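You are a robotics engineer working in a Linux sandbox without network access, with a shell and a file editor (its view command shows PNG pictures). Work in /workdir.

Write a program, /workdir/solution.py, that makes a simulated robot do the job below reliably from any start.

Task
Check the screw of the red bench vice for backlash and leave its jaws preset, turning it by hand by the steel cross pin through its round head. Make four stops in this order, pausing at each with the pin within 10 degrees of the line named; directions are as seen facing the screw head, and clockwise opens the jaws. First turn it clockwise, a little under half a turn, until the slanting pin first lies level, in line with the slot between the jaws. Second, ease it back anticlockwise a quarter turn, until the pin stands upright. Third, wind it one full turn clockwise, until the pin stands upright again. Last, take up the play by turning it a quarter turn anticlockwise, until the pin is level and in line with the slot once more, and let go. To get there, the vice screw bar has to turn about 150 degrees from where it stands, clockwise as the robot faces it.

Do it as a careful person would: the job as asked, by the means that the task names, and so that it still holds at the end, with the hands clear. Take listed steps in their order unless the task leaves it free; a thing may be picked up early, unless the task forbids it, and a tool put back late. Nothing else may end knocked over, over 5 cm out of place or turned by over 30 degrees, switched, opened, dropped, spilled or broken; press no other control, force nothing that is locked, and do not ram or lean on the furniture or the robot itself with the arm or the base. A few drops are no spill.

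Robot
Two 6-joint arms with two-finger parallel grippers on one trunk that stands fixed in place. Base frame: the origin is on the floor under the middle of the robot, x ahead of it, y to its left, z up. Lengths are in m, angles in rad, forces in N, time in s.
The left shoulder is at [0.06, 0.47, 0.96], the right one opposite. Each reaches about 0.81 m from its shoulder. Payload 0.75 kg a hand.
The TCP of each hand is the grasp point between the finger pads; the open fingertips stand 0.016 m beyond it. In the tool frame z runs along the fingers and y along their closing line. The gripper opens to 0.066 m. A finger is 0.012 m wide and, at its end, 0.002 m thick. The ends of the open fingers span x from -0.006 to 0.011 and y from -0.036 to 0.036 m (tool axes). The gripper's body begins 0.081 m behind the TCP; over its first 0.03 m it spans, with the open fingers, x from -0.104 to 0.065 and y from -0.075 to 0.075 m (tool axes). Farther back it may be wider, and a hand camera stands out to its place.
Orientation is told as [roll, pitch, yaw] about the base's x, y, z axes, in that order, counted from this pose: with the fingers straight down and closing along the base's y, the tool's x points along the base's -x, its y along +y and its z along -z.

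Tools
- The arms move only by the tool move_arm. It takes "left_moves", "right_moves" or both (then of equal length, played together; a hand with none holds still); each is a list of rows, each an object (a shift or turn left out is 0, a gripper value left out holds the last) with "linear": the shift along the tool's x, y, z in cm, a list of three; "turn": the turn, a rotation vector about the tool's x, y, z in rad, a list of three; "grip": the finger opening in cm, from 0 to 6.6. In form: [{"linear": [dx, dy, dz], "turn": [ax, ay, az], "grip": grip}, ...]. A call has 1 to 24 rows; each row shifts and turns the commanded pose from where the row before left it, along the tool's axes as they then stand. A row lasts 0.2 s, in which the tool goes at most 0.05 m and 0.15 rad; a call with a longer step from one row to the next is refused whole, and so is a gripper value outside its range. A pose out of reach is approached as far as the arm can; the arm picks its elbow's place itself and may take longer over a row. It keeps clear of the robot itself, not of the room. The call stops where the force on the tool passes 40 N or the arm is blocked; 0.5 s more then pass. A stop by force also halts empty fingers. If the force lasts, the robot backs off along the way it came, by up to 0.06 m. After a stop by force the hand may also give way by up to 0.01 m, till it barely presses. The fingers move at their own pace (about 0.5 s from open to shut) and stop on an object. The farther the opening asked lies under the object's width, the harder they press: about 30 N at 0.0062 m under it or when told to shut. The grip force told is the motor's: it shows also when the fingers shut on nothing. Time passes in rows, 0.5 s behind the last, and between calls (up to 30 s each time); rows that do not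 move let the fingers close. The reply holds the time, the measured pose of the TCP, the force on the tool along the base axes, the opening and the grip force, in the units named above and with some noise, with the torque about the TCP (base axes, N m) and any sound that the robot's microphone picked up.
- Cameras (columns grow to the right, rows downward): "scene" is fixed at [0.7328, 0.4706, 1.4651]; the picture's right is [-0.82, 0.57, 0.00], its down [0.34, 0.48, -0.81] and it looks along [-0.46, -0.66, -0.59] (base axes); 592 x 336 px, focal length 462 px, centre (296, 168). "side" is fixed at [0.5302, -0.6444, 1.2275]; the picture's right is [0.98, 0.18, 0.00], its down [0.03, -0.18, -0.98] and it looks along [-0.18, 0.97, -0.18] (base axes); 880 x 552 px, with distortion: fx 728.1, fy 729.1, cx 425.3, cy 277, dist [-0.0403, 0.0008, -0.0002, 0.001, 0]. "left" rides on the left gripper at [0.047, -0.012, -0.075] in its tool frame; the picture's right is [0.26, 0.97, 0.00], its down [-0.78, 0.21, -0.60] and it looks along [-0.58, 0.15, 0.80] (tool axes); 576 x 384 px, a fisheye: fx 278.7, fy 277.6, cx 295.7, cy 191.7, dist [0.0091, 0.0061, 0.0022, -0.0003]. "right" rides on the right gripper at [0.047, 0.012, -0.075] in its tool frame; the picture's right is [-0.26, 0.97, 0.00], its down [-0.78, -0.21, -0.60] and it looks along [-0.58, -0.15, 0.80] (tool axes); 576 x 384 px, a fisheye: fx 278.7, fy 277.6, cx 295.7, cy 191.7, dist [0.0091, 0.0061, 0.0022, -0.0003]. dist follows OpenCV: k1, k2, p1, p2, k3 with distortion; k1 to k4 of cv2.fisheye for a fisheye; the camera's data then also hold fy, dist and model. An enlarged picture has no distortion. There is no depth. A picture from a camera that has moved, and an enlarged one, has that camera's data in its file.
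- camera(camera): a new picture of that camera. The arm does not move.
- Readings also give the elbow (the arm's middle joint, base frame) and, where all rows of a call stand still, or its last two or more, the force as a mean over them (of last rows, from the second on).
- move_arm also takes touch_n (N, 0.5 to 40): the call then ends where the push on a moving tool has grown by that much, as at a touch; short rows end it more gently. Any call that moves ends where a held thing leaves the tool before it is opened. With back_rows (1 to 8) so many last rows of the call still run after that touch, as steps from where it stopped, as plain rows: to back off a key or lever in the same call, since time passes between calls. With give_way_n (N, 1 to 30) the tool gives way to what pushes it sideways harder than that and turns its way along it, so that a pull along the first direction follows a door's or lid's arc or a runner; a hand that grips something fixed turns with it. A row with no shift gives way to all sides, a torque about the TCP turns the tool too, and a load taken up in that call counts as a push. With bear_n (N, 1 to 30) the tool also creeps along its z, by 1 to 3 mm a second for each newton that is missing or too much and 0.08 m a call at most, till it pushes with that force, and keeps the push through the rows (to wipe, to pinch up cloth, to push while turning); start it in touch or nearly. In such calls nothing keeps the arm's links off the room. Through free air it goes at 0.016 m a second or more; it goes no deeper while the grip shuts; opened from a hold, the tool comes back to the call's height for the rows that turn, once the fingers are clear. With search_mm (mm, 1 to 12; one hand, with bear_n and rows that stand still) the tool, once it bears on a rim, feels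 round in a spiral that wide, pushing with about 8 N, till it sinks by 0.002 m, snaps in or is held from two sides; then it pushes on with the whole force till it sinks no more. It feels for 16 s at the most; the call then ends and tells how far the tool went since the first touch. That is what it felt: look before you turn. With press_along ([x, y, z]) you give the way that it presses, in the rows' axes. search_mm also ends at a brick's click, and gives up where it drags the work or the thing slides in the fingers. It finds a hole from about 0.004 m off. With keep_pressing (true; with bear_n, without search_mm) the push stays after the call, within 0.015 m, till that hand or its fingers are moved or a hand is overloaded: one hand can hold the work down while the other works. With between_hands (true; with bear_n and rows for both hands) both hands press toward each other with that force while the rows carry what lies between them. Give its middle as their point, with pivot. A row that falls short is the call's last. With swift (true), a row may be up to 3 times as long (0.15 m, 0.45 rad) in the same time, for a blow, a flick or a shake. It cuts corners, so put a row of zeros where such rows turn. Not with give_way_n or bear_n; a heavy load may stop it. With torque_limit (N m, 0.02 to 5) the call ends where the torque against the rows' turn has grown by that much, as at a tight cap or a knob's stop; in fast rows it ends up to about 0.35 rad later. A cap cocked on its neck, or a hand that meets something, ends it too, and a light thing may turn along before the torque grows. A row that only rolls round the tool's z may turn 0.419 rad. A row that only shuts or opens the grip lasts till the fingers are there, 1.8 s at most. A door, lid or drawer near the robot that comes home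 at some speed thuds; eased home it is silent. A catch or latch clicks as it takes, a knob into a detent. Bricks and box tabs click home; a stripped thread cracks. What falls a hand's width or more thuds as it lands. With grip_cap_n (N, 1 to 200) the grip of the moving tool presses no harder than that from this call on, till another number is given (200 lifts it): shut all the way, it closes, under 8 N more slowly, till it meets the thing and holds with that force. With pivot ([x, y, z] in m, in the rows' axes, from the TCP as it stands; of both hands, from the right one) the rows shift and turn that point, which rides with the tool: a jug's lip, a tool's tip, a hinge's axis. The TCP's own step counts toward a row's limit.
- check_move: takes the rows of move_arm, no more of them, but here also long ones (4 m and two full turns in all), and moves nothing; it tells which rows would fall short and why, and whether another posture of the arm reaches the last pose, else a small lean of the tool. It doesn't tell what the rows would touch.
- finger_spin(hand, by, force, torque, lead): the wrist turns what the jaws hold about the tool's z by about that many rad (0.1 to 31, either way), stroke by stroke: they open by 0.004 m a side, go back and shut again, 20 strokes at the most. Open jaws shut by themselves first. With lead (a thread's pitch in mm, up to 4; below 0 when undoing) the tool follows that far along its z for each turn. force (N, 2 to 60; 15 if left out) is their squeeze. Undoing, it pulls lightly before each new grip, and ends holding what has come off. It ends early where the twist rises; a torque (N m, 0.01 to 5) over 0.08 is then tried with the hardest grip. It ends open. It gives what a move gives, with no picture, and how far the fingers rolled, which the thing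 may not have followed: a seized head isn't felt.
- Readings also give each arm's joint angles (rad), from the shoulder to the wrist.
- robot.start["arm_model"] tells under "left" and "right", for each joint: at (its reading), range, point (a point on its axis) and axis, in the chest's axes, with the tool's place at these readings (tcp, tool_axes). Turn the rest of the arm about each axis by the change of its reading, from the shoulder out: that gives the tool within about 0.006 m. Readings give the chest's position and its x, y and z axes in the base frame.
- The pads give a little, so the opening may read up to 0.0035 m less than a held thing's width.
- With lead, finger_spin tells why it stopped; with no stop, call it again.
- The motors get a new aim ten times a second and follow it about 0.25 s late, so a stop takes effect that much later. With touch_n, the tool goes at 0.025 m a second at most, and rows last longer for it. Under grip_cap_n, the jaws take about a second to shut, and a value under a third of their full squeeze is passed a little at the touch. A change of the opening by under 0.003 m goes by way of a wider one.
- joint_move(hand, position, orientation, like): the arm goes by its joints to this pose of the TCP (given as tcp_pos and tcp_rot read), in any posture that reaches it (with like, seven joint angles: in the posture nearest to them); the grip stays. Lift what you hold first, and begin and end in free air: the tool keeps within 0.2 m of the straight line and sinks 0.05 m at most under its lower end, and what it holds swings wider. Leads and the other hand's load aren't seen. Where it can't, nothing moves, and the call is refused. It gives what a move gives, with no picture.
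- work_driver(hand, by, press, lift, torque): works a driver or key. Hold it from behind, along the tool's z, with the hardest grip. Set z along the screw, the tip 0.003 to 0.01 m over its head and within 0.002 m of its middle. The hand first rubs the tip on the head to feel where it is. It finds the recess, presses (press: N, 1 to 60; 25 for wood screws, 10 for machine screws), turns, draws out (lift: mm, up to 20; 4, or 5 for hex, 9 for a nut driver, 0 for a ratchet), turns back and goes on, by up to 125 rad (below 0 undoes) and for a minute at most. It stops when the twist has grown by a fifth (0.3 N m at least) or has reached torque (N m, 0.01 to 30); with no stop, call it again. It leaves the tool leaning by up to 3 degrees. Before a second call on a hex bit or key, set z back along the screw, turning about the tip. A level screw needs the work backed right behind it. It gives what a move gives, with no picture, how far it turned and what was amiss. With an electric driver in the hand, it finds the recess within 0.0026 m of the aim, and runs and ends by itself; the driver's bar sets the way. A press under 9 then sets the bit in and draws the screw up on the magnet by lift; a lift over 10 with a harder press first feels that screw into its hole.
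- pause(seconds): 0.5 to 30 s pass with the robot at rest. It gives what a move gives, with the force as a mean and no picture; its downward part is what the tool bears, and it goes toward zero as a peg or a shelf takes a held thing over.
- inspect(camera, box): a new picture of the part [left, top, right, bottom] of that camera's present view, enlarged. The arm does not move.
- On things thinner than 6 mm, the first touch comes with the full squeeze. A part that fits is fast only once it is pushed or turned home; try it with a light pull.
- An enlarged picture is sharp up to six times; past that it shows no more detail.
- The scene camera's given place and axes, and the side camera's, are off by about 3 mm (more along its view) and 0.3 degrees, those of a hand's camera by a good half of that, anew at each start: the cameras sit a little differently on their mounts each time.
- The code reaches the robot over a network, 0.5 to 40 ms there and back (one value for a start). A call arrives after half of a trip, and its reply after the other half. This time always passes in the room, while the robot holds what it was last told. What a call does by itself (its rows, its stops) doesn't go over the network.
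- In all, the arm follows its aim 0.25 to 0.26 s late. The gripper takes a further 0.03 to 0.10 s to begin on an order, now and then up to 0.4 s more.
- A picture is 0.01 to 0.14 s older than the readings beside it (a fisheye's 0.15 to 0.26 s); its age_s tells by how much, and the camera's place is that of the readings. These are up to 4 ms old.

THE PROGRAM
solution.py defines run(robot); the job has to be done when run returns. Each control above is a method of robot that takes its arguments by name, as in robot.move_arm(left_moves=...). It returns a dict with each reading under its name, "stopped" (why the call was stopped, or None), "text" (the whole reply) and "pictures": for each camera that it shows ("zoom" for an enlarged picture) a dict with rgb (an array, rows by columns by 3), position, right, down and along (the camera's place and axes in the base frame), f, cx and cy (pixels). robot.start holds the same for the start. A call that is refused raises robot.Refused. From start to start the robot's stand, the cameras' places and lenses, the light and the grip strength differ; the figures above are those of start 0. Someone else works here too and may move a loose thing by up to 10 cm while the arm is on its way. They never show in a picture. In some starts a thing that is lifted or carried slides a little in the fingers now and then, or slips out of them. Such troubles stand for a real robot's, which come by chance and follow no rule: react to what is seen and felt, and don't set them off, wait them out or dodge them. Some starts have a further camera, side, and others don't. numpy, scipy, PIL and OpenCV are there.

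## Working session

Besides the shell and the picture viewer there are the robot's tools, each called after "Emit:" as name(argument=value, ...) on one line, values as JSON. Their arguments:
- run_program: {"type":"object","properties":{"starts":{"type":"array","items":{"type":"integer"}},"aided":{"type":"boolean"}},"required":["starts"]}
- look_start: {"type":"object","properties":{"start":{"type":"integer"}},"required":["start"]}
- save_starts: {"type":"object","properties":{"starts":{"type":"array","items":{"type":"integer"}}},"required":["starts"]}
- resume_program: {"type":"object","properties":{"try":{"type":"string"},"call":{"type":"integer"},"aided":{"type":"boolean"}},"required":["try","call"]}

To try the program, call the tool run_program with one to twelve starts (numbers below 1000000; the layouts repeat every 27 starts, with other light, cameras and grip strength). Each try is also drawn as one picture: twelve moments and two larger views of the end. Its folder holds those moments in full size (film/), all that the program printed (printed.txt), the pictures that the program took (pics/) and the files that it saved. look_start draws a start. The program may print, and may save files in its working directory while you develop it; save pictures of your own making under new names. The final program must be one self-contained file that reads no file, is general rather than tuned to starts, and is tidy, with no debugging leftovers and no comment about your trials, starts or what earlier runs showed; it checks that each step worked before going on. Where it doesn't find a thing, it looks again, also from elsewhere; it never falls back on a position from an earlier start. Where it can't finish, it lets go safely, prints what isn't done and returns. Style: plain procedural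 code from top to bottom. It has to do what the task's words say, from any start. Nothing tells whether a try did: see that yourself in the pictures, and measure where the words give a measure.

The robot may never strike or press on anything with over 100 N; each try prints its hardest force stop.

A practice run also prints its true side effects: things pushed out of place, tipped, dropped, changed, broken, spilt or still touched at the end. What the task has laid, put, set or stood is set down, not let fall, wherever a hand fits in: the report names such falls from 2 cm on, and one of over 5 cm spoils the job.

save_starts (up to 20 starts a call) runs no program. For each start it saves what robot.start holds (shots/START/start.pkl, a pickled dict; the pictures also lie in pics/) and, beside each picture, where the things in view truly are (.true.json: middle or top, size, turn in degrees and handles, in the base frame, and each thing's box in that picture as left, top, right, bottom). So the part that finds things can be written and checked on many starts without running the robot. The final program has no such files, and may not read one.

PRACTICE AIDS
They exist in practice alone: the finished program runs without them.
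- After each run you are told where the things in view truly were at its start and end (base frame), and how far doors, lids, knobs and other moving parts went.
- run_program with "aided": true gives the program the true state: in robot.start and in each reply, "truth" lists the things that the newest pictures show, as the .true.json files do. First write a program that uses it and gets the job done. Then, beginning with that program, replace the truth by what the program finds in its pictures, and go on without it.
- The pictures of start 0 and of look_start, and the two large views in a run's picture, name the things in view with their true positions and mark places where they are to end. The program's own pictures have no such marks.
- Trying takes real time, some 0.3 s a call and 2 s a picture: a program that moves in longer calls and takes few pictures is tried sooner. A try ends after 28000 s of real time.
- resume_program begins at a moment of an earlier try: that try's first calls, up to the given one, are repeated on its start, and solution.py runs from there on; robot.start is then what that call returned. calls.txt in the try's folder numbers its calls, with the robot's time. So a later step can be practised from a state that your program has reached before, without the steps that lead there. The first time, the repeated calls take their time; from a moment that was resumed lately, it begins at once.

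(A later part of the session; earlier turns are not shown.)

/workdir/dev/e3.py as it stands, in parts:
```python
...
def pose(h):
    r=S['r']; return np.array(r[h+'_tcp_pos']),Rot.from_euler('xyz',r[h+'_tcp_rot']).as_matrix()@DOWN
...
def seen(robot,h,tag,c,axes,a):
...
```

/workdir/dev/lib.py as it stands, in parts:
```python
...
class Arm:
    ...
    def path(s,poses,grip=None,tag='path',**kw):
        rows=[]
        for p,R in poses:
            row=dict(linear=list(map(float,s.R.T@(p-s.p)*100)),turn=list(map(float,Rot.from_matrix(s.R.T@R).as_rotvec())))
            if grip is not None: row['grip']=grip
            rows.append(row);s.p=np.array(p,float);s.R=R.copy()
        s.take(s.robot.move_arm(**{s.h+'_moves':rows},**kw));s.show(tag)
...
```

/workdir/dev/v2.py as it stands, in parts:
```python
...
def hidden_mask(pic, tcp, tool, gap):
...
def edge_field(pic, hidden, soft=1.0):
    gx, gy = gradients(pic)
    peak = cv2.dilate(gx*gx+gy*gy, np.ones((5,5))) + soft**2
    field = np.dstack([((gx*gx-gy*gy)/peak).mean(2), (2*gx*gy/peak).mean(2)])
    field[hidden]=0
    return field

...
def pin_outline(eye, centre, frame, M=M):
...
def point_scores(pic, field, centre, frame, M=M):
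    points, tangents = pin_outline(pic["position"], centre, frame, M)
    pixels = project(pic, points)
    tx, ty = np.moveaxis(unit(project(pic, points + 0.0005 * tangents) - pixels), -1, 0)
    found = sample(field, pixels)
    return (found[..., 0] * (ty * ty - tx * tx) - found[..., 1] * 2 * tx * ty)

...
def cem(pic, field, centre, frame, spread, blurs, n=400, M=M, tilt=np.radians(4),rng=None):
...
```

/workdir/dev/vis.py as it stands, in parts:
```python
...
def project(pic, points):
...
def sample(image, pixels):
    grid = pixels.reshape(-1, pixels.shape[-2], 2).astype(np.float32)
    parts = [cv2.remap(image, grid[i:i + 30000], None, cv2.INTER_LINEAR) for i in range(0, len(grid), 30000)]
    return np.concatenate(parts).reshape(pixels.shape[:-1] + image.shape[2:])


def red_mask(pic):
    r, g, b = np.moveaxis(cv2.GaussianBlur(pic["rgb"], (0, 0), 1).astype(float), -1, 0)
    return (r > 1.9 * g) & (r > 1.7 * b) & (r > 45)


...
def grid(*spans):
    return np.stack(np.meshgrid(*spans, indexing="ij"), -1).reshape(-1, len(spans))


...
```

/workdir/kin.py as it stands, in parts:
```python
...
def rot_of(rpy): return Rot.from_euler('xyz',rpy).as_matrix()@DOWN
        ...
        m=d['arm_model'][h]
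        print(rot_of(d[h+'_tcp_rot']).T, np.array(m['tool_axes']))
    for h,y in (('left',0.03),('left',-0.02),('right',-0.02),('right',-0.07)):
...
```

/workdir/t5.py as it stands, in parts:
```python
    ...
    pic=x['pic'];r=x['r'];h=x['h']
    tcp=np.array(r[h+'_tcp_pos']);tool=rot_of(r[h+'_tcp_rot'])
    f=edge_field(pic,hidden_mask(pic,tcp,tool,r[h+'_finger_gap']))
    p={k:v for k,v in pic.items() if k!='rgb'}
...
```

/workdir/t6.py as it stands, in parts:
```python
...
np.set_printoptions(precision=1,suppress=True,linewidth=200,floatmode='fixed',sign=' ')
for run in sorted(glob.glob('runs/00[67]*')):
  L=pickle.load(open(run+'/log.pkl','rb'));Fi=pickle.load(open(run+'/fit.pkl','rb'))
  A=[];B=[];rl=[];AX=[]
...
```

```bash
cd /workdir; cat > t7.py <<'E'
import sys,pickle,numpy as np,cv2,time,glob,json
sys.path.insert(0,'dev')
from v2 import *
from scipy.ndimage import gaussian_filter
np.set_printoptions(precision=0,suppress=True,linewidth=200,floatmode='fixed',sign=' ')
def rough(pics):
    spans=np.arange(0.3,1.0,0.015),np.arange(-0.5,0.5,0.015),np.arange(0.6,1.3,0.015)
    points=grid(*spans).reshape(*map(len,spans),3)
    votes=1
    for name,blur,floor in(('scene',2,0),('left',10,0.1),('right',10,0.1)):
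        red=cv2.GaussianBlur(red_mask(pics[name]).astype(np.float32),(0,0),blur)
        votes=votes*(floor+sample(red,project(pics[name],points)))
    votes=gaussian_filter(votes,2.5)
    return points.reshape(-1,3)[votes.argmax()],votes.max()
E=[]
for n in range(27):
    S=pickle.load(open(f'shots/{n}/start.pkl','rb'))
    T=[t for t in json.load(open(f'shots/{n}/pics/000_scene.true.json'))['things'] if t['name']=='vice screw bar']
    c=np.array(T[0]['handles'][0]) if T else np.array([.576,np.nan,.946])
    t0=time.time();p,v=rough(S['pictures']);E.append((p-c)*1000)
    print(n,c[1],E[-1],'%.2f'%v,'%.1f'%(time.time()-t0),list(S['pictures']),S['chest position'],np.round(S['pictures']['scene']['position']*100))
print(np.nanmean(E,0),np.nanstd(E,0))
for h in('left','right'):print(h,[np.degrees(j['range']) for j in S['arm_model'][h]['joints']] if 'joints' in S['arm_model'][h] else S['arm_model'][h])
E
python t7.py; grep -h "^crank" runs/007_start{9,12,8,10}/printed.txt | cut -c1-170
```

```text
0 0.03 [144. -20.  -1.] 0.43 0.1 ['scene', 'right', 'left', 'side'] [0.0001, 0.0, 0.9602] [  73.   47.  147.]
1 -0.02 [ 39.   0.  44.] 0.13 0.1 ['scene', 'right', 'left', 'side'] [-0.0, -0.0002, 0.9599] [ 82. -19. 160.]
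2 -0.07 [159. -10. -16.] 0.51 0.1 ['scene', 'right', 'left', 'side'] [0.0002, 0.0002, 0.96] [  69.   41.  150.]
3 0.03 [ 129.   25.   14.] 0.25 0.1 ['scene', 'right', 'left', 'side'] [0.0001, -0.0001, 0.9601] [ 73. -28. 159.]
4 -0.02 [114. -30.  14.] 0.19 0.1 ['scene', 'right', 'left', 'side'] [0.0001, -0.0, 0.96] [  76.   25.  162.]
5 -0.07 [ 39.  20.  14.] 0.21 0.1 ['scene', 'right', 'left', 'side'] [-0.0002, 0.0, 0.9599] [ 77. -29. 161.]
6 0.03 [159.  -5. -16.] 0.50 0.1 ['scene', 'right', 'left', 'side'] [-0.0, -0.0001, 0.9598] [  66.   48.  153.]
7 -0.02 [ 159.    0.   14.] 0.44 0.1 ['scene', 'right', 'left', 'side'] [-0.0, 0.0001, 0.9599] [ 68. -45. 153.]
8 -0.07 [174.   5. -31.] 0.60 0.1 ['scene', 'right', 'left', 'side'] [0.0, -0.0001, 0.96] [ 59. -53. 153.]
9 0.03 [69. -5. 29.] 0.26 0.1 ['scene', 'right', 'left', 'side'] [-0.0001, 0.0001, 0.9599] [  85.   30.  152.]
10 -0.02 [ 54. -15.  29.] 0.13 0.1 ['scene', 'right', 'left', 'side'] [0.0, -0.0001, 0.9599] [  82.   17.  160.]
11 -0.07 [144. -25. -16.] 0.41 0.1 ['scene', 'right', 'left', 'side'] [0.0001, 0.0, 0.9598] [  74.   33.  157.]
12 0.03 [ 39.  10.  44.] 0.08 0.1 ['scene', 'right', 'left', 'side'] [0.0001, -0.0001, 0.9599] [  85.    8.  161.]
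13 -0.02 [ 39.  15.  44.] 0.20 0.1 ['scene', 'right', 'left', 'side'] [0.0001, 0.0001, 0.9602] [ 72. -26. 164.]
14 -0.07 [144. -10.  -1.] 0.45 0.1 ['scene', 'right', 'left', 'side'] [-0.0, -0.0002, 0.9601] [  76.   38.  152.]
15 0.03 [ 39. -20.  44.] 0.19 0.1 ['scene', 'right', 'left', 'side'] [0.0002, 0.0, 0.96] [  87.   18.  156.]
16 -0.02 [ 54.  15.  29.] 0.18 0.1 ['scene', 'right', 'left', 'side'] [-0.0001, 0.0001, 0.9601] [ 80. -28. 157.]
17 -0.07 [159.   5.  -1.] 0.53 0.1 ['scene', 'right', 'left', 'side'] [0.0001, 0.0001, 0.96] [  65.   47.  145.]
18 0.03 [159.  10.  -1.] 0.55 0.1 ['scene', 'right', 'left', 'side'] [-0.0001, -0.0, 0.9601] [ 66. -42. 151.]
19 -0.02 [159.   0.  -1.] 0.59 0.1 ['scene', 'right', 'left', 'side'] [-0.0001, -0.0002, 0.96] [  70.   49.  145.]
20 -0.07 [144.   5. -16.] 0.42 0.1 ['scene', 'right', 'left', 'side'] [-0.0001, 0.0, 0.9599] [ 63. -38. 163.]
21 -0.02 [144. -15.  -1.] 0.44 0.1 ['scene', 'right', 'left', 'side'] [-0.0001, -0.0001, 0.96] [  71.   38.  157.]
22 -0.07 [ 54.   5.  44.] 0.15 0.1 ['scene', 'right', 'left', 'side'] [-0.0001, -0.0, 0.9599] [  82.   13.  160.]
23 -0.02 [ 84.   0.  29.] 0.19 0.1 ['scene', 'right', 'left', 'side'] [0.0, -0.0001, 0.9599] [ 83. -37. 148.]
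24 -0.07 [ 54.   5.  29.] 0.11 0.1 ['scene', 'right', 'left', 'side'] [0.0, -0.0001, 0.9599] [ 83. -30. 156.]
25 -0.07 [ 39.  20.  29.] 0.10 0.1 ['scene', 'right', 'left', 'side'] [0.0002, 0.0002, 0.9601] [ 82. -23. 161.]
26 -0.07 [174.   5. -46.] 0.45 0.1 ['scene', 'right', 'left', 'side'] [0.0, -0.0, 0.96] [  64.   51.  148.]
[106.  -0.  11.] [ 52.  14.  25.]
left {'at': [1.04667, 0.24679, 0.0, 1.08874, -0.00017, 1.81951, 1.0451], 'range': [[-3.05433, 3.05433], [-1.81514, 1.22173], [0.0, 0.0], [0.03491, 3.10669], [-3.05433, 3.05433], [-1.8326, 2.19911], [-3.05433, 3.05433]], 'point': [[0.06, 0.47, -0.0481], [0.06, 0.47, 0.0], [0.06, 0.47, 0.0], [0.1256, 0.3566, 0.2764], [0.2229, 0.1882, 0.323], [0.2716, 0.104, 0.3463], [0.2709, 0.1052, 0.2416]], 'axis': [[0.0, 0.0, -1.0], [0.8657, 0.5005, 0.0], [0.0, 0.0, 0.0], [0.8657, 0.5005, 0.0], [-0.4867, 0.8419, -0.2331], [0.8657, 0.5006, 0.0003], [0.0065, -0.0117, 0.9999]], 'slides': [False, False, False, False, False, False, False], 'tcp': [0.2704, 0.1064, 0.1466], 'tool_axes': [[-1.0, 0.0006, 0.0057], [0.0007, 0.9999, 0.0117], [-0.0057, 0.0117, -0.9999]]}
right {'at': [1.04231, 0.1775, 0.0, 1.18421, -0.00017, 1.78931, 1.04301], 'range': [[-3.05433, 3.05433], [-1.81514, 1.22173], [0.0, 0.0], [0.03491, 3.10669], [-3.05433, 3.05433], [-1.8326, 2.19911], [-3.05433, 3.05433]], 'point': [[0.06, -0.47, -0.048], [0.06, -0.47, 0.0], [0.06, -0.47, 0.0], [0.1163, -0.3736, 0.2848], [0.2149, -0.2047, 0.3262], [0.2642, -0.1202, 0.347], [0.2637, -0.1211, 0.2423]], 'axis': [[0.0, 0.0, 1.0], [-0.8636, 0.5042, 0.0], [0.0, 0.0, 0.0], [-0.8636, 0.5042, 0.0], [0.4932, 0.8448, 0.2074], [-0.8636, 0.5042, -0.0001], [-0.0047, -0.0083, -1.0]], 'slides': [False, False, False, False, False, False, False], 'tcp': [0.2634, -0.1218, 0.1473], 'tool_axes': [[-1.0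, 0.0015, 0.0039], [0.0015, 1.0, -0.0083], [-0.004, -0.0083, -1.0]]}
crank t 23.5 err [ 1.7  1.9 -4.6] [-0.4 -0.1  0.5] q [  54.   55.    0.   65. -123.   50. -136.] F [-4.1, -1.6, -0.2] T [-0.05, -0.44, 0.09] gap 0.0075 32.7 
crank t 27.5 err [ 3.6 -0.6 -3.6] [ 0.9  0.3 -0.3] q [  54.   55.    0.   64. -124.   67.  -48.] F [-4.1, 10.2, 5.2] T [0.16, 0.26, -0.33] gap 0.0075 33.0 
crank t 53.9 err [ 0.9 -2.5  0.2] [-0.5 -0.4  0.2] q [  55.   54.    0.   65. -122.   62.  -68.] F [-2.1, -4.2, 1.9] T [-0.04, -0.26, 0.36] gap 0.0071 33.3 
crank t 78.9 err [ 0.2  0.7 -3. ] [-0.4 -0.1  0.7] q [  55.   55.    0.   63. -118.   69.  -51.] F [-12.9, 14.0, 2.7] T [-0.18, -0.18, 0.39] gap 0.0082 33.6 
crank t 83.1 err [ 1.8 -1.8  1.4] [ 1.2 -0.7 -0.3] q [  55.   55.    0.   63. -101.   71.   30.] F [-1.4, 9.0, 3.4] T [0.14, -0.27, 0.11] gap 0.008 33.0 
crank t 23.8 err [ 1.2 -0.6  1.7] [ 0.2 -1.   0.3] q [  54.   54.    0.   67. -119.   52. -138.] F [-6.8, 1.4, 1.6] T [0.19, -0.46, 0.25] gap 0.0096 33.0 
crank t 27.8 err [ 1.9 -2.7  1.8] [ 1.1 -0.5 -0.5] q [  54.   54.    0.   67. -120.   69.  -50.] F [-0.2, 3.5, 4.1] T [0.13, -0.04, -0.37] gap 0.0096 32.6 
crank t 53.4 err [ 2.1 -1.7 11.9] [-0.8 -1.7 -0.1] q [  54.   53.    0.   66. -121.   65.  -68.] F [8.6, -12.0, 6.6] T [-0.17, -0.42, 0.33] gap 0.0096 32.8 
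crank t 77.5 err [ 2.3 -1.6 12.5] [-1.7 -1.9 -0.1] q [  54.   53.    0.   67. -118.   70.  -48.] F [6.4, -8.4, 5.7] T [-0.39, -0.32, 0.42] gap 0.0101 32.8 
crank t 81.5 err [2.4 2.6 6.3] [-0.2 -0.7  0.8] q [ 54.  53.   0.  67. -99.  73.  32.] F [-3.1, -0.4, 5.6] T [0.2, -0.32, 0.44] gap 0.01 32.7 
crank t 22.9 err [ 0.5 -4.1 -3.9] [-1.5  0.6 -1.4] q [  52.   47.    0.   77. -104.   70.   35.] F [-14.9, -5.7, 2.1] T [-0.52, -0.32, -0.37] gap 0.0103 32.8 
crank t 26.8 err [ 0.3 -0.7 -1.3] [-0.1 -0.1 -0.6] q [  52.   47.    0.   77. -124.   68.  -45.] F [-10.8, -6.2, 2.0] T [-0.02, -0.05, -0.54] gap 0.0102 32.5 
crank t 32.4 err [ 2.  -2.  -8.3] [-0.7  0.8 -0.8] q [ 52.  47.   0.  77. -98.  56. 102.] F [-18.8, -18.9, 3.2] T [0.06, -0.1, -0.36] gap 0.0102 33.1 
crank t 58.0 err [ 0.3  0.3 -6.8] [-1.5  0.3  0.3] q [  52.   47.    0.   79. -102.   52.  124.] F [-1.0, 0.8, -1.0] T [-0.17, -0.25, -0.38] gap 0.0096 33.2 
crank t 62.0 err [-0.4 -1.  -6.5] [ 1.1  0.1 -0.4] q [  52.   47.    0.   79. -105.   70.   39.] F [-3.3, 0.4, 0.0] T [0.41, 0.34, 0.15] gap 0.0097 33.0 
crank t 24.1 err [ 0.6 -3.3  3.6] [ 0.4 -0.8 -1.5] q [ 55.  56.   0.  60. -99.  71.  32.] F [-10.9, -3.7, 4.9] T [-0.01, -0.33, -0.58] gap 0.0096 31.9 
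crank t 28.1 err [0.4 0.9 2.3] [ 0.8 -0.1 -0.2] q [  55.   56.    0.   60. -118.   67.  -50.] F [-3.5, 1.7, 2.0] T [0.11, -0.1, -0.51] gap 0.0096 32.5 
crank t 33.8 err [ 2.5 -3.3 -0.3] [ 1.3 -0.2 -1.6] q [ 55.  56.   0.  60. -92.  58.  98.] F [-5.1, 1.5, 3.8] T [0.38, -0.12, -0.6] gap 0.0102 32.2 
crank t 60.2 err [ 8.4 -9.1 -5.6] [-0.3  0.3 -1.4] q [ 54.  55.   0.  62. -96.  52. 120.] F [-3.8, -9.2, 1.8] T [-0.01, -0.07, -0.43] gap 0.0073 32.0 
crank t 64.2 err [ 7.2 -6.6 -3.1] [ 1.5 -0.3 -0.9] q [  54.   55.    0.   61. -100.   69.   35.] F [-5.0, -10.1, 3.0] T [0.49, 0.3, 0.26] gap 0.0073 32.4 
```

```bash
cd /workdir; cat > t8.py <<'E'
import sys,pickle,numpy as np,cv2,time,glob
sys.path.insert(0,'dev')
from v2 import *
from kin import rot_of
np.set_printoptions(precision=1,suppress=True,linewidth=200,floatmode='fixed',sign=' ')
R=[];ims=[]
extra=float(sys.argv[1])
for run in sorted(glob.glob('runs/00[67]*')):
  if run.endswith('t3') or run.endswith('t17'): continue
  L=pickle.load(open(run+'/log.pkl','rb'));Fi=pickle.load(open(run+'/fit.pkl','rb'))
  good=[(f,x) for f,x in zip(Fi,L) if f[0]>0.24]
  axes=Rotation.from_rotvec(np.median([Rotation.from_matrix(f[3]).as_rotvec() for f,x in good],0)).as_matrix()
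  cm=np.mean([f[1]-x['truth']['handles'][0] for f,x in good if x['tag']=='near'],0)
  o=[]
  for x in L:
    if x['tag']!='held': continue
    pic=x['pic'];r=x['r'];h=x['h'];T=x['truth']
    tcp=np.array(r[h+'_tcp_pos']);tool=rot_of(r[h+'_tcp_rot'])
    hid=hidden_mask(pic,tcp,tool,r[h+'_finger_gap']+extra)
    c0=np.array(T['handles'][0])+cm;a0=np.radians(T['now'])
    al=np.arctan2((axes.T@tool)[2,0],(axes.T@tool)[1,0])
    tw=(np.degrees(a0-al)+90)%180-90
    f=edge_field(pic,hid)
    G=grid(np.arange(-.006,.0061,.003),np.arange(-.008,.0081,.002),np.arange(-.008,.0081,.002),np.radians(np.arange(-15,16,3)))
    F=axes@Rotation.from_rotvec((al+G[:,3:])*[1,0,0]).as_matrix()
    s=point_scores(pic,cv2.GaussianBlur(f,(0,0),2),c0+G[:,:3],F).mean(-1);b=s.argmax()
    sc,c,F=cem(pic,f,c0+G[b,:3],F[b],[.003,.002,.002,.03,.02,.02],[2]*3+[1]*4+[0]*8)
    rel=axes.T@F;a=np.arctan2(rel[2,1],rel[1,1]);da=(np.degrees(a-a0)+90)%180-90
    R.append((sc,da,tw,*(c-c0)*1000));o.append('%.2f/%.1f(%.0f)'%(sc,da,tw))
    im=pic['rgb'].copy()
    im[cv2.morphologyEx(hid.astype(np.uint8),cv2.MORPH_GRADIENT,np.ones((2,2)))>0]=(255,0,255)
    for p in project(pic,pin_outline(pic['position'],c[None],F[None])[0][0]): cv2.circle(im,tuple(np.round(p).astype(int)),1,(255,255,0),-1)
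    ims.append(im)
  print(run[9:],*o)
R=np.array(R);print(R.mean(0),R.std(0),np.abs(R).max(0),R[:,0].min())
ims=[ims[i] for i in np.argsort(-np.abs(R[:,1]))[:6]]
cv2.imwrite('my/m%s.png'%sys.argv[1],np.vstack([np.hstack(ims[i:i+3]) for i in range(0,len(ims),3)])[:,:,::-1])
E
(python t8.py 0.0 > my/a.txt & python t8.py 0.05 > my/b.txt; wait); cat my/a.txt my/b.txt
```

```text
start0 0.07/0.7(1) 0.06/14.2(-1) 0.08/-0.2(1) 0.08/-0.3(1) 0.08/-0.3(-0) 0.07/-0.3(0) 0.06/0.0(-1) 0.06/-9.2(1)
start1 0.06/15.4(-0) 0.06/10.1(1) 0.07/-0.8(0) 0.06/-0.8(4) 0.09/0.2(0) 0.07/0.0(4) 0.05/-22.4(4)
start10 0.07/-2.8(-0) 0.06/10.4(1) 0.08/-0.9(-0) 0.07/-0.9(3) 0.08/0.8(-0) 0.06/-0.4(1) 0.06/1.1(2)
start12 0.07/-0.9(-0) 0.06/17.5(0) 0.07/0.5(1) 0.07/-0.9(0) 0.07/-1.5(0) 0.09/-0.5(0) 0.06/0.9(-0) 0.07/-10.0(0)
start2 0.07/0.1(-2) 0.06/7.6(1) 0.08/0.2(-0) 0.06/0.3(4) 0.08/3.2(1) 0.06/0.4(3) 0.05/0.4(7)
start23 0.06/16.3(-1) 0.06/11.0(1) 0.07/0.4(-0) 0.06/-0.5(0) 0.10/0.1(-1) 0.07/0.1(1) 0.06/7.7(2)
start4 0.06/-1.7(-4) 0.05/17.0(1) 0.08/0.3(1) 0.08/0.3(1) 0.11/0.2(-2) 0.08/-0.2(2) 0.06/15.8(2)
start6 0.08/0.5(-1) 0.08/-0.6(0) 0.09/0.4(2) 0.07/-0.5(2) 0.09/-0.2(1) 0.08/-0.7(1) 0.07/1.2(1) 0.07/-16.7(5)
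start8 0.06/-1.8(0) 0.06/15.8(0) 0.07/-0.2(-1) 0.07/-0.1(1) 0.09/0.1(1) 0.06/-0.5(0) 0.06/8.1(1)
start9 0.06/0.9(2) 0.06/4.6(-0) 0.07/7.9(1) 0.09/-0.7(1) 0.09/0.3(0) 0.09/-0.4(0) 0.08/1.5(-3) 0.06/-11.1(1)
[ 0.1  1.4  0.7  4.2  0.7 -1.9] [ 0.0  6.8  1.6  7.0  3.2  5.4] [  0.1  22.4   7.4  23.4   8.1  16.0] 0.04908644825456662
start0 0.36/0.1(1) 0.31/0.0(-1) 0.34/0.0(1) 0.34/0.0(1) 0.31/0.1(-0) 0.36/0.0(0) 0.33/-0.0(-1) 0.30/-0.0(1)
start1 0.28/0.0(-0) 0.29/-0.4(1) 0.31/-0.1(0) 0.28/-0.5(4) 0.37/-0.2(0) 0.24/-0.4(4) 0.23/-0.3(4)
start10 0.27/0.1(-0) 0.29/-0.6(1) 0.31/0.1(-0) 0.29/-0.6(3) 0.38/0.0(-0) 0.22/-0.5(1) 0.20/-0.3(2)
start12 0.31/-0.2(-0) 0.31/0.1(0) 0.30/-0.2(1) 0.32/-0.1(0) 0.30/-0.2(0) 0.33/-0.1(0) 0.30/-0.2(-0) 0.28/0.0(0)
start2 0.23/0.3(-2) 0.28/-0.4(1) 0.29/0.5(-0) 0.30/-0.3(4) 0.34/0.4(1) 0.28/-0.2(3) 0.29/-0.1(7)
start23 0.25/-0.1(-1) 0.25/-0.6(1) 0.28/-0.1(-0) 0.21/-0.9(0) 0.34/-0.1(-1) 0.22/-0.2(1) 0.18/-0.3(2)
start4 0.22/-0.3(-4) 0.24/0.1(1) 0.28/0.0(1) 0.25/0.1(1) 0.36/-0.1(-2) 0.28/0.1(2) 0.27/-0.0(2)
start6 0.33/-0.0(-1) 0.34/0.3(0) 0.33/0.2(2) 0.27/-0.7(2) 0.28/0.3(1) 0.34/-0.7(1) 0.31/0.2(1) 0.25/-2.2(5)
start8 0.31/0.2(0) 0.29/-0.6(0) 0.33/0.0(-1) 0.32/-0.5(1) 0.39/0.0(1) 0.27/-0.4(0) 0.30/-0.5(1)
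start9 0.23/0.4(2) 0.26/0.3(-0) 0.23/0.3(1) 0.17/0.1(1) 0.21/0.1(0) 0.30/-0.1(0) 0.29/0.3(-3) 0.22/-0.1(1)
[ 0.3 -0.1  0.7  0.6  0.1  0.1] [ 0.0  0.4  1.6  1.2  2.4  2.4] [ 0.4  2.2  7.4  5.9  6.9  7.8] 0.1697147192652947
```

```bash
cd /workdir; cat > dev/final.py <<'E'
"""Checks the screw of the red bench vice for backlash and leaves its jaws preset.

One hand pinches an arm of the cross pin and leans outward, so that its wrist lies on the
screw's axis and cranks the screw by rolling. The hand's camera guides every hold and
measures the pin at every stop.

Pin angles count from level and grow clockwise as the robot faces the screw head.
A pose is a place and a matrix whose columns are the tool's axes.
"""
import cv2
import numpy as np
from scipy import ndimage
from scipy.spatial.transform import Rotation

# The stops, as turns from where the pin first lies level.
STOPS = [("first stop (level)", 0.0),
         ("second stop (upright)", -0.5 * np.pi),
         ("third stop (upright)", 1.5 * np.pi),
         ("last stop (level)", np.pi)]
PAUSE = 2.0
HELD_TOLERANCE = np.radians(2.5)
FREE_TOLERANCE = np.radians(5)
LAST_STRETCH = np.radians(8)

# The screw bar, measured from the middle of the pin.
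PIN_RADIUS = 0.005
KNOB_PROFILE = np.array([[0.0735, 0.005], [0.0755, 0.0062], [0.0803, 0.0045], [0.0843, 0.0]])
HEAD_RADIUS = 0.015
FACE_RADIUS = 0.0141
FACE_AHEAD = 0.011
THREAD_LEAD = 0.006

# The hold.
HOLD_RADIUS = 0.047
HOLD_SHORT = 0.0065
WRIST_TO_TCP = 0.204
GRIP_FORCE = 15
OPEN_GAP = 0.066
HELD_GAPS = (0.005, 0.013)
HOLD_RANGE = {"left": np.radians([-120, 198]), "right": np.radians([-18, 300])}
STAND_OFF = 0.05
CLEAR_OFF = 0.14

FINGERS_DOWN = np.diag([-1.0, 1.0, -1.0])


# ---------------------------------------------------------------- geometry

def unit(vectors):
    return vectors / (np.linalg.norm(vectors, axis=-1, keepdims=True) + 1e-12)


def dot(first, second):
    return (first * second).sum(-1, keepdims=True)


def grid(*spans):
    return np.stack(np.meshgrid(*spans, indexing="ij"), -1)


def turned(vector):
    return Rotation.from_rotvec(vector).as_matrix()


def rolled(axes, angle):
    return axes @ turned(np.multiply.outer(angle, [1, 0, 0]))


def camera_axes(pic):
    return np.array([pic["right"], pic["down"], pic["along"]], float)


def fisheye_stretch(pic, angle):
    return 1 + sum(k * angle ** (2 * i + 2) for i, k in enumerate(pic["dist"]))


def project(pic, points):
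    local = (points - pic["position"]) @ camera_axes(pic).T
    if pic.get("model") == "fisheye":
        side = np.hypot(local[..., 0], local[..., 1]) + 1e-12
        angle = np.arctan2(side, local[..., 2])
        scale = angle * fisheye_stretch(pic, angle) / side
    else:
        scale = 1 / np.maximum(local[..., 2], 1e-3)
    focal = np.array([pic["f"], pic.get("fy", pic["f"])])
    return local[..., :2] * scale[..., None] * focal + [pic["cx"], pic["cy"]]


def fisheye_rays(pic, pixels):
    flat = (pixels - [pic["cx"], pic["cy"]]) / [pic["f"], pic["fy"]]
    bent = np.linalg.norm(flat, axis=-1, keepdims=True) + 1e-12
    angle = bent
    for _ in range(6):
        angle = bent / fisheye_stretch(pic, angle)
    return np.concatenate([flat / bent * np.sin(angle), np.cos(angle)], -1) @ camera_axes(pic)


# ---------------------------------------------------------------- pictures

def sample(image, pixels):
    rows = pixels.reshape(-1, pixels.shape[-2], 2).astype(np.float32)
    parts = [cv2.remap(image, rows[i:i + 30000], None, cv2.INTER_LINEAR) for i in range(0, len(rows), 30000)]
    return np.concatenate(parts).reshape(pixels.shape[:-1] + image.shape[2:])


def redness(pic, blur):
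    r, g, b = np.moveaxis(cv2.GaussianBlur(pic["rgb"], (0, 0), 1).astype(float), -1, 0)
    red = (r > 1.9 * g) & (r > 1.7 * b) & (r > 45)
    return cv2.GaussianBlur(red.astype(np.float32), (0, 0), blur)


def vice_front(pics):
    """The near end of the largest red body that the fixed camera and the hands' cameras agree on."""
    places = grid(np.arange(0.4, 1.0, 0.015), np.arange(-0.5, 0.5, 0.015), np.arange(0.6, 1.3, 0.015))
    votes = 0.01 + sample(redness(pics["scene"], 2), project(pics["scene"], places))
    for hand in ("left", "right"):
        votes *= 0.1 + sample(redness(pics[hand], 10), project(pics[hand], places))
    votes = ndimage.gaussian_filter(votes, 2)
    if votes.max() < 0.01:
        return None
    bodies, _ = ndimage.label(votes > 0.35 * votes.max())
    body = places[bodies == bodies.flat[votes.argmax()]]
    return np.array([body[:, 0].min(), *body[:, 1:].mean(0)])


def hidden_part(pic, pose):
    """What a hand's picture does not show of the room: its rim and the open fingers."""
    rows, cols = np.indices(pic["rgb"].shape[:2])
    mask = (np.hypot(rows - pic["cy"], cols - pic["cx"]) > 1.04 * pic["f"]).astype(np.uint8)
    mask[:3] = mask[-3:] = mask[:, :3] = mask[:, -3:] = 1
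    sections = [(0.018, (-0.008, 0.010), 0.005), (-0.035, (-0.026, 0.026), 0.03), (-0.075, (-0.03, 0.026), 0.04)]
    mix = np.linspace(0, 1, 5)[:, None, None, None]
    for side in (-1, 1):
        corners = np.array([(x, side * (OPEN_GAP / 2 + y), z)
                            for z, xs, thickness in sections for x in xs for y in (-0.002, thickness)])
        points = (mix * corners[:, None] + (1 - mix) * corners).reshape(-1, 3)
        cv2.fillConvexPoly(mask, cv2.convexHull(project(pic, pose[0] + points @ pose[1].T).astype(np.int32)), 1)
    return mask > 0


def edge_tensor(pic):
    """Per pixel and colour channel: the gradient at twice its angle, and its squared length."""
    lab = cv2.GaussianBlur(cv2.cvtColor(pic["rgb"].astype(np.float32) / 255, cv2.COLOR_RGB2Lab), (0, 0), 0.8)
    gx, gy = cv2.Scharr(lab, -1, 1, 0) / 32, cv2.Scharr(lab, -1, 0, 1) / 32
    return gx * gx - gy * gy, 2 * gx * gy, gx * gx + gy * gy


def edge_field(pic):
    """Edge directions, with faint edges counting nearly as much as strong ones."""
    cosine, sine, power = edge_tensor(pic)
    peak = cv2.dilate(power, np.ones((5, 5))) + 1
    field = np.dstack([(cosine / peak).mean(2), (sine / peak).mean(2)])
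    field[pic["hidden"]] = 0
    return field


def room_axes(pic):
    """Ahead, left and up as the straight edges of vice, bench and room show them."""
    cosine, sine, power = (cv2.GaussianBlur(part.sum(2), (0, 0), 1.5) for part in edge_tensor(pic))
    straight = np.hypot(cosine, sine)
    rows, cols = np.nonzero((straight > 0.93 * power) & (straight > 1) & ~pic["hidden"])
    pixels = np.column_stack([cols, rows]).astype(float)
    normal = np.arctan2(sine[rows, cols], cosine[rows, cols]) / 2
    rays = fisheye_rays(pic, pixels)
    planes = unit(np.cross(rays, fisheye_rays(pic, pixels + np.column_stack([-np.sin(normal), np.cos(normal)]))))
    strength = straight[rows, cols] / (straight[rows, cols] + 6)
    axes = np.eye(3)
    for width in np.repeat(np.radians([6, 4, 2.5, 1.5]), 6):
        lever = np.sqrt(np.maximum(1 - (rays @ axes) ** 2, 0.05))
        misses = planes @ axes / lever
        nearest = np.arange(len(rays)), np.abs(misses).argmin(1)
        slope = np.cross(axes.T[nearest[1]], planes) / lever[nearest][:, None]
        weighted = slope.T * strength * np.exp(-0.5 * (misses[nearest] / width) ** 2)
        axes = turned(1.3 * np.linalg.solve(weighted @ slope + 5 * np.eye(3), -weighted @ misses[nearest])) @ axes
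    return axes


def face_outline(eye, centre, axis, along):
    """Points and outward normals on the rim of the head's round face."""
    ring = np.radians(np.arange(0, 360, 15))[:, None]
    spoke = np.cos(ring) * along + np.sin(ring) * np.cross(axis, along)
    rim = centre - FACE_AHEAD * axis + FACE_RADIUS * spoke
    return [(rim, np.cross(np.cross(axis, spoke), rim - eye))]


def bar_outline(eye, centre, axis, along):
    """Points and outward normals on the outline of head, pin and knobs."""
    parts = face_outline(eye, centre, axis, along)
    flank = unit(np.cross(axis, centre - eye))
    across = unit(np.cross(along, centre - eye))
    head_steps = np.linspace(-0.006, 0.006, 3)[:, None]
    pin_steps = np.linspace(0.022, 0.068, 8)[:, None]
    arc = np.radians(np.arange(-100, 101, 20))[:, None]
    for side in (flank, -flank):
        parts.append((centre + head_steps * axis + HEAD_RADIUS * side, side))
    for end in (along, -along):
        for side in (across, -across):
            parts.append((centre + pin_steps * end + PIN_RADIUS * side, side))
        sight = unit(centre + KNOB_PROFILE[1, 0] * end - eye)
        normal = np.cos(arc) * unit(end - dot(end, sight) * sight) + np.sin(arc) * across
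        radial = unit(normal - dot(normal, end) * end)
        extent = dot(normal, end) * KNOB_PROFILE[:, 0] + dot(normal, radial) * KNOB_PROFILE[:, 1]
        share = np.exp((extent - extent.max(-1, keepdims=True)) / 0.0003)
        outermost = share @ KNOB_PROFILE / share.sum(-1, keepdims=True)
        parts.append((centre + outermost[..., :1] * end + outermost[..., 1:] * radial, normal))
    return parts


def outline_scores(pic, field, outline, centres, frames):
    """How well the outline lies on the picture's edges, for each centre and frame of the bar."""
    eye = pic["position"]
    parts = outline(eye, centres[..., None, :], frames[..., None, :, 0], frames[..., None, :, 1])
    points = np.concatenate([place for place, _ in parts], -2)
    tangents = np.concatenate([unit(np.cross(place - eye, normal)) for place, normal in parts], -2)
    pixels = project(pic, points)
    x, y = np.moveaxis(unit(project(pic, points + 0.0005 * tangents) - pixels), -1, 0)
    found = sample(field, pixels)
    return (found[..., 0] * (y * y - x * x) - found[..., 1] * 2 * x * y).mean(-1)


def sight_axes(pic, place):
    """The line of sight to a place and two lines across it, each as long as the distance."""
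    sight = place - pic["position"]
    side = unit(np.cross(pic["down"], sight))
    return np.array([sight, side * np.linalg.norm(sight), np.cross(sight, side)])


def refine_bar(pic, field, centre, frame):
    """Narrows a cloud of trial poses down on the one whose outline fits best."""
    random = np.random.default_rng(0)
    basis = sight_axes(pic, centre)
    mean, spread = np.zeros(6), np.diag(np.square([0.05, 0.012, 0.012, 0.04, 0.04, 0.04]))
    for blur in [2] * 5 + [1] * 5 + [0.1] * 8:
        trials = random.multivariate_normal(mean, spread, 400)
        scores = outline_scores(pic, cv2.GaussianBlur(field, (0, 0), blur), bar_outline,
                                centre + trials[:, :3] @ basis, frame @ turned(trials[:, 3:]))
        best = trials[np.argsort(2 * (trials[:, 4:] ** 2).sum(1) - scores)[:40]]
        spread = 0.3 * spread + 0.7 * (best - mean).T @ (best - mean) / len(best)
        mean = best.mean(0)
    centre, frame = centre + mean[:3] @ basis, frame @ turned(mean[3:])
    return outline_scores(pic, field, bar_outline, centre, frame), centre, frame[:, 1]


def find_bar(pic, axes, guess, reach, angles):
    """Score, centre and pin direction of the best fit within reach of the guess."""
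    field = edge_field(pic)
    soft = cv2.GaussianBlur(field, (0, 0), 2)
    basis = sight_axes(pic, guess)
    share = reach / np.linalg.norm(basis[0])
    across = np.linspace(-share, share, int(share / 0.005) + 1)
    rays = grid([1], across, across).reshape(-1, 3) @ basis
    places = pic["position"] + np.exp(np.linspace(-share, share, int(share / 0.03) + 2))[:, None, None] * rays
    faces = np.array([outline_scores(pic, soft, face_outline, layer, axes) for layer in places])
    likely = np.argsort(-faces.max(0))[:300]
    centres = places[faces.argmax(0)[likely], likely]
    scores = np.array([outline_scores(pic, soft, bar_outline, centres, rolled(axes, angle)) for angle in angles])
    fits = []
    for _ in range(3):
        turn, place = np.unravel_index(scores.argmax(), scores.shape)
        fits.append(refine_bar(pic, field, centres[place], rolled(axes, angles[turn])))
        scores[:, np.linalg.norm(centres - centres[place], axis=1) < 0.15 * reach] = -1
    return max(fits, key=lambda fit: fit[0])


# ---------------------------------------------------------------- the hand

def reading(job, name):
    return job["reply"][f"{job['hand']}_{name}"]


def hand_pose(job):
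    """The hand's pose, with the error of the wrist's roll reading taken out."""
    tool = Rotation.from_euler("xyz", reading(job, "tcp_rot")).as_matrix() @ FINGERS_DOWN
    return np.array(reading(job, "tcp_pos")), tool @ job["twist"]


def facing_pose(job, centre, angle, back, radius=0.0):
    """The hand before the screw, pointing from its axis to that radius on the pin's line."""
    axis, along, _ = rolled(job["axes"], angle).T
    lean = np.arcsin(radius / WRIST_TO_TCP)
    x, z = np.cos(lean) * along - np.sin(lean) * axis, np.cos(lean) * axis + np.sin(lean) * along
    return centre + radius * along - back * axis - HOLD_SHORT * z, np.column_stack([x, np.cross(z, x), z])


def hold_pose(job, back, turn=0.0):
    return facing_pose(job, job["centre"], job["hold"] + turn, back, HOLD_RADIUS)


def follow(robot, job, poses, start=None):
    """Moves through the poses; tells whether nothing stopped the hand."""
    place, tool = start or hand_pose(job)
    rows = []
    for next_place, next_tool in poses:
        shift, turn = next_place - place, Rotation.from_matrix(next_tool @ tool.T).as_rotvec()
        count = int(max(np.linalg.norm(shift) / 0.02, np.linalg.norm(turn) / 0.145)) + 1
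        for i in range(count):
            row_axes = turned(turn * i / count) @ tool @ job["twist"].T
            rows.append({"linear": (100 * shift @ row_axes / count).tolist(), "turn": (turn @ row_axes / count).tolist()})
        place, tool = next_place, next_tool
    for first in range(0, len(rows), 24):
        job["reply"] = robot.move_arm(**{job["hand"] + "_moves": rows[first:first + 24]})
        if job["reply"]["stopped"]:
            return False
    return True


def settle(robot, job, pose, tolerance):
    """Repeats the missing part of a move, as the soft joints fall short; tells whether the hand is there."""
    for _ in range(8):
        if not follow(robot, job, [pose]):
            return False
        place, tool = hand_pose(job)
        miss = max(np.linalg.norm(place - pose[0]), 0.08 * Rotation.from_matrix(tool.T @ pose[1]).magnitude())
        if miss < tolerance:
            break
    return miss < 3 * tolerance


def set_grip(robot, job, gap, expected):
    """Opens or shuts the fingers; tells whether their gap ends in the expected range."""
    for _ in range(3):
        job["reply"] = robot.move_arm(**{job["hand"] + "_moves": [{"grip": 100 * gap}]}, grip_cap_n=GRIP_FORCE)
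        if not job["reply"]["stopped"] and expected[0] < reading(job, "finger_gap") < expected[1]:
            return True
    return False


def hand_picture(robot, job):
    """A picture from the resting hand, with the camera's place corrected like the hand's pose."""
    job["reply"] = robot.pause(seconds=0.5)
    pic = dict(robot.camera(camera=job["hand"])["pictures"][job["hand"]])
    place, tool = hand_pose(job)
    correction = tool @ job["twist"] @ tool.T
    pic["position"] = place + correction @ (pic["position"] - place)
    pic["right"], pic["down"], pic["along"] = camera_axes(pic) @ correction.T
    pic["hidden"] = hidden_part(pic, (place, tool))
    return pic


# ---------------------------------------------------------------- the job

def nearest_alike(angle, near):
    """The pin looks the same every half turn: the angle of that kind which is closest to near."""
    return near + (angle - near + np.pi / 2) % np.pi - np.pi / 2


def measure(robot, job, reach, span):
    """Looks at the pin and notes its angle and, with open fingers, its place; tells whether it was seen."""
    pic = hand_picture(robot, job)
    if not job["holding"]:
        job["levels"].append(Rotation.from_matrix(room_axes(pic)).as_rotvec())
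        job["axes"] = turned(np.median(job["levels"], axis=0))
    angles = job["angle"] + np.radians(np.arange(-span, span + 1, 3))
    score, centre, along = find_bar(pic, job["axes"], job["centre"], reach, angles)
    if score < (0.16 if job["holding"] else 0.22):
        return False
    _, left, up = along @ job["axes"]
    job["angle"] = nearest_alike(np.arctan2(up, left), job["angle"])
    job["hold"] = nearest_alike(job["angle"], job["hold"])
    if not job["holding"]:
        job["centre"] = centre
    return True


def find_vice(robot, job):
    """Finds the vice from afar, picks the nearer hand and turns it to face the vice."""
    front = vice_front(job["reply"]["pictures"])
    for shift in ([0, 0, -4], [-4, 0, 0]):
        if front is None:
            job["reply"] = robot.move_arm(left_moves=[{"linear": shift}], right_moves=[{"linear": shift}])
            job["reply"] = robot.pause(seconds=0.5)
            front = vice_front({name: robot.camera(camera=name)["pictures"][name] for name in ("scene", "left", "right")})
    if front is None:
        return False
    job["hand"], side = ("left", 1) if front[1] > 0 else ("right", -1)
    job["centre"] = front
    way = [facing_pose(job, front + [0, 0, rise], job["hold"] - side * turn, CLEAR_OFF + 0.02)
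           for turn, rise in ((np.pi, 0.03), (np.pi / 2, 0), (0, 0))]
    if not follow(robot, job, way):
        return False
    place, tool = hand_pose(job)
    roll = Rotation.from_matrix(room_axes(hand_picture(robot, job))).as_rotvec() @ tool[:, 2]
    job["twist"] = turned([0, 0, -roll])
    return True


def find_pin(robot, job):
    """Looks for the pin from before the vice, and from other places while it is not seen."""
    for shift in ([0, 0, 0], [0, 0, -0.04], [0, 0.05, 0], [0, -0.05, 0], [0, 0, 0.04], [-0.03, 0, 0]):
        settle(robot, job, facing_pose(job, job["centre"] + shift, np.pi / 2, CLEAR_OFF + 0.02), 0.006)
        job["hold"] = np.pi / 2
        if measure(robot, job, 0.11, 90):
            job["hold"] = np.pi / 2
            return True
    return False


def let_go(robot, job):
    """Opens the fingers and draws them off the pin in short steps, which keep the arm from sagging onto it."""
    opened = set_grip(robot, job, OPEN_GAP, (0.06, 1))
    job["holding"] = False
    back = (job["centre"] - hand_pose(job)[0]) @ job["axes"][:, 0] - HOLD_SHORT
    for step in (0.003, 0.006, 0.009, 0.012, 0.016, 0.022, 0.03, 0.04):
        if step > back:
            follow(robot, job, [hold_pose(job, step)])
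    return settle(robot, job, hold_pose(job, STAND_OFF), 0.004) and opened


def swing(robot, job, hold):
    """Rolls the free hand round the screw's axis to that angle, well before the pin, and looks again."""
    turns = np.linspace(0, hold - job["hold"], int(abs(hold - job["hold"]) / 0.14) + 2)[1:]
    moved = follow(robot, job, [hold_pose(job, STAND_OFF, turn) for turn in turns])
    job["hold"] = hold
    return moved and settle(robot, job, hold_pose(job, STAND_OFF), 0.004) and measure(robot, job, 0.03, 90)


def take_hold(robot, job):
    """Brings the open fingers round the pin, with a last look on the way, and pinches it."""
    job["holding"] = (
        all(follow(robot, job, [hold_pose(job, back)]) for back in (0.04, 0.032, 0.025, 0.019))
        and settle(robot, job, hold_pose(job, 0.013), 0.003)
        and measure(robot, job, 0.012, 12)
        and all(follow(robot, job, [hold_pose(job, back)]) for back in (0.008, 0.004))
        and settle(robot, job, hold_pose(job, 0), 0.0015)
        and set_grip(robot, job, 0, HELD_GAPS))
    return job["holding"]


def crank(robot, job, stroke):
    """Turns the held pin, following the thread; tells whether it is still held and seen."""
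    advance = -job["axes"][:, 0] * THREAD_LEAD / (2 * np.pi)
    turns = np.linspace(0, stroke, int(abs(stroke) / 0.14) + 2)[1:]
    way = [facing_pose(job, job["centre"] + advance * turn, job["hold"] + turn, 0, HOLD_RADIUS) for turn in turns]
    before = hand_pose(job)[1]
    moved = follow(robot, job, way, start=hold_pose(job, 0))
    done = Rotation.from_matrix(hand_pose(job)[1] @ before.T).as_rotvec() @ job["axes"][:, 0]
    done = stroke / 2 + (done - stroke / 2 + np.pi) % (2 * np.pi) - np.pi
    job["centre"] = job["centre"] + advance * done
    job["angle"] += done
    job["hold"] += done
    held = HELD_GAPS[0] < reading(job, "finger_gap") < HELD_GAPS[1]
    return held and measure(robot, job, 0.01, 15) and moved


def plan_stroke(job, goal):
    """The wrist angle to hold the pin at and the stroke from there; a long turn ends with a short, measured one."""
    rest = goal - job["angle"]
    if abs(rest) > 2 * LAST_STRETCH:
        rest -= np.sign(rest) * LAST_STRETCH
    low, high = HOLD_RANGE[job["hand"]]
    holds = nearest_alike(job["angle"], job["hold"]) + np.pi * np.array([0, -1, 1])
    holds = holds[(holds > low - 0.15) & (holds < high + 0.15)]
    strokes = np.clip(holds + np.clip(rest, -np.pi, np.pi), low, high) - holds
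    best = np.argmax(strokes * np.sign(rest) > (strokes * np.sign(rest)).max() - 0.01)
    return holds[best], strokes[best]


def recover(robot, job):
    """Lets go and finds the pin anew, from nearby or else from afar."""
    return let_go(robot, job) and (measure(robot, job, 0.03, 90) or find_pin(robot, job))


def turn_to(robot, job, goal):
    """Turns the pin till it is seen at the goal, changing the hold where the wrist runs out of room."""
    for _ in range(14):
        if abs(goal - job["angle"]) < HELD_TOLERANCE:
            return True
        hold, stroke = plan_stroke(job, goal)
        if job["holding"] and abs(hold - job["hold"]) < np.pi / 2:
            worked = crank(robot, job, stroke)
        else:
            worked = (not job["holding"] or let_go(robot, job)) and swing(robot, job, hold) and take_hold(robot, job)
        if not worked and not recover(robot, job):
            return False
    return False


def make_stops(robot, job):
    """Does the job up to letting go, striking each finished step off the list."""
    if not (find_vice(robot, job) and find_pin(robot, job)):
        return
    level = np.pi * np.ceil(job["angle"] / np.pi)
    for name, turn in STOPS:
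        if not turn_to(robot, job, level + turn):
            return
        job["reply"] = robot.pause(seconds=PAUSE)
        job["to do"].remove(name)
        print(f"{name}: {np.degrees(job['angle'] - level - turn):+.1f} degrees off the line")
    goal = level + STOPS[-1][1]
    for _ in range(3):
        if not recover(robot, job):
            return
        if abs(goal - job["angle"]) < FREE_TOLERANCE:
            job["to do"].clear()
            print(f"let go: {np.degrees(job['angle'] - goal):+.1f} degrees off the line")
            return
        if not turn_to(robot, job, goal):
            return


def withdraw(robot, job):
    """Leaves the hand open and well clear of the vice."""
    if job["holding"]:
        let_go(robot, job)
    place, tool = hand_pose(job)
    back = (job["centre"] - place) @ job["axes"][:, 0]
    if back < CLEAR_OFF:
        settle(robot, job, (place - (CLEAR_OFF - back) * job["axes"][:, 0], tool), 0.01)


def run(robot):
    job = {"reply": robot.start, "hand": None, "twist": np.eye(3), "axes": np.eye(3), "levels": [],
           "centre": None, "angle": np.pi / 2, "hold": np.pi / 2, "holding": False,
           "to do": [name for name, _ in STOPS] + ["leaving the pin level"]}
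    try:
        make_stops(robot, job)
    except robot.Refused as refusal:
        print("A call was refused:", refusal)
    if job["hand"]:
        withdraw(robot, job)
    print("Not done: " + ", ".join(job["to do"]) if job["to do"] else "Done.")
E
cat > t9.py <<'E'
import sys,pickle,numpy as np,cv2,time,glob,json
sys.path.insert(0,'dev')
from final import *
np.set_printoptions(precision=0,suppress=True,linewidth=200,floatmode='fixed',sign=' ')
E=[]
for n in range(27):
    S=pickle.load(open(f'shots/{n}/start.pkl','rb'))
    T=[t for t in json.load(open(f'shots/{n}/pics/000_scene.true.json'))['things'] if t['name']=='vice screw bar']
    c=np.array(T[0]['handles'][0])
    p=vice_front(S['pictures']);E.append((p-c)*1000)
    print(n,c[1],E[-1],end=' | ')
print();print(np.mean(E,0),np.std(E,0),np.min(E,0),np.max(E,0))
E
python t9.py
```

```text
0 0.03 [ 19. -18.   1.] | 1 -0.02 [ 4. -5. 43.] | 2 -0.07 [ 94. -18. -26.] | 3 0.03 [ 19.  23.  25.] | 4 -0.02 [  4. -21.  25.] | 5 -0.07 [  4.  31.  12.] | 6 0.03 [ 94. -12. -23.] | 7 -0.02 [34. -3. 17.] | 8 -0.07 [ 34.   6. -29.] | 9 0.03 [  4. -10.  29.] | 10 -0.02 [  4. -25.  32.] | 11 -0.07 [ 19. -15.  -8.] | 12 0.03 [  4.   9.  36.] | 13 -0.02 [  4.  21.  30.] | 14 -0.07 [ 34. -11.  -4.] | 15 0.03 [  4. -14.  46.] | 16 -0.02 [  4.  15.  30.] | 17 -0.07 [34.  2. -3.] | 18 0.03 [49. 12. -1.] | 19 -0.02 [64. -6. -2.] | 20 -0.07 [ 19.  13. -16.] | 21 -0.02 [19. -8. 11.] | 22 -0.07 [ 4. -4. 37.] | 23 -0.02 [  4.   6.  25.] | 24 -0.07 [  4.   3.  21.] | 25 -0.07 [  4.  19.  34.] | 26 -0.07 [ 94.  -3. -46.] | 
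[25. -0. 11.] [ 29.  14.  24.] [  4. -25. -46.] [ 94.  31.  46.]
```

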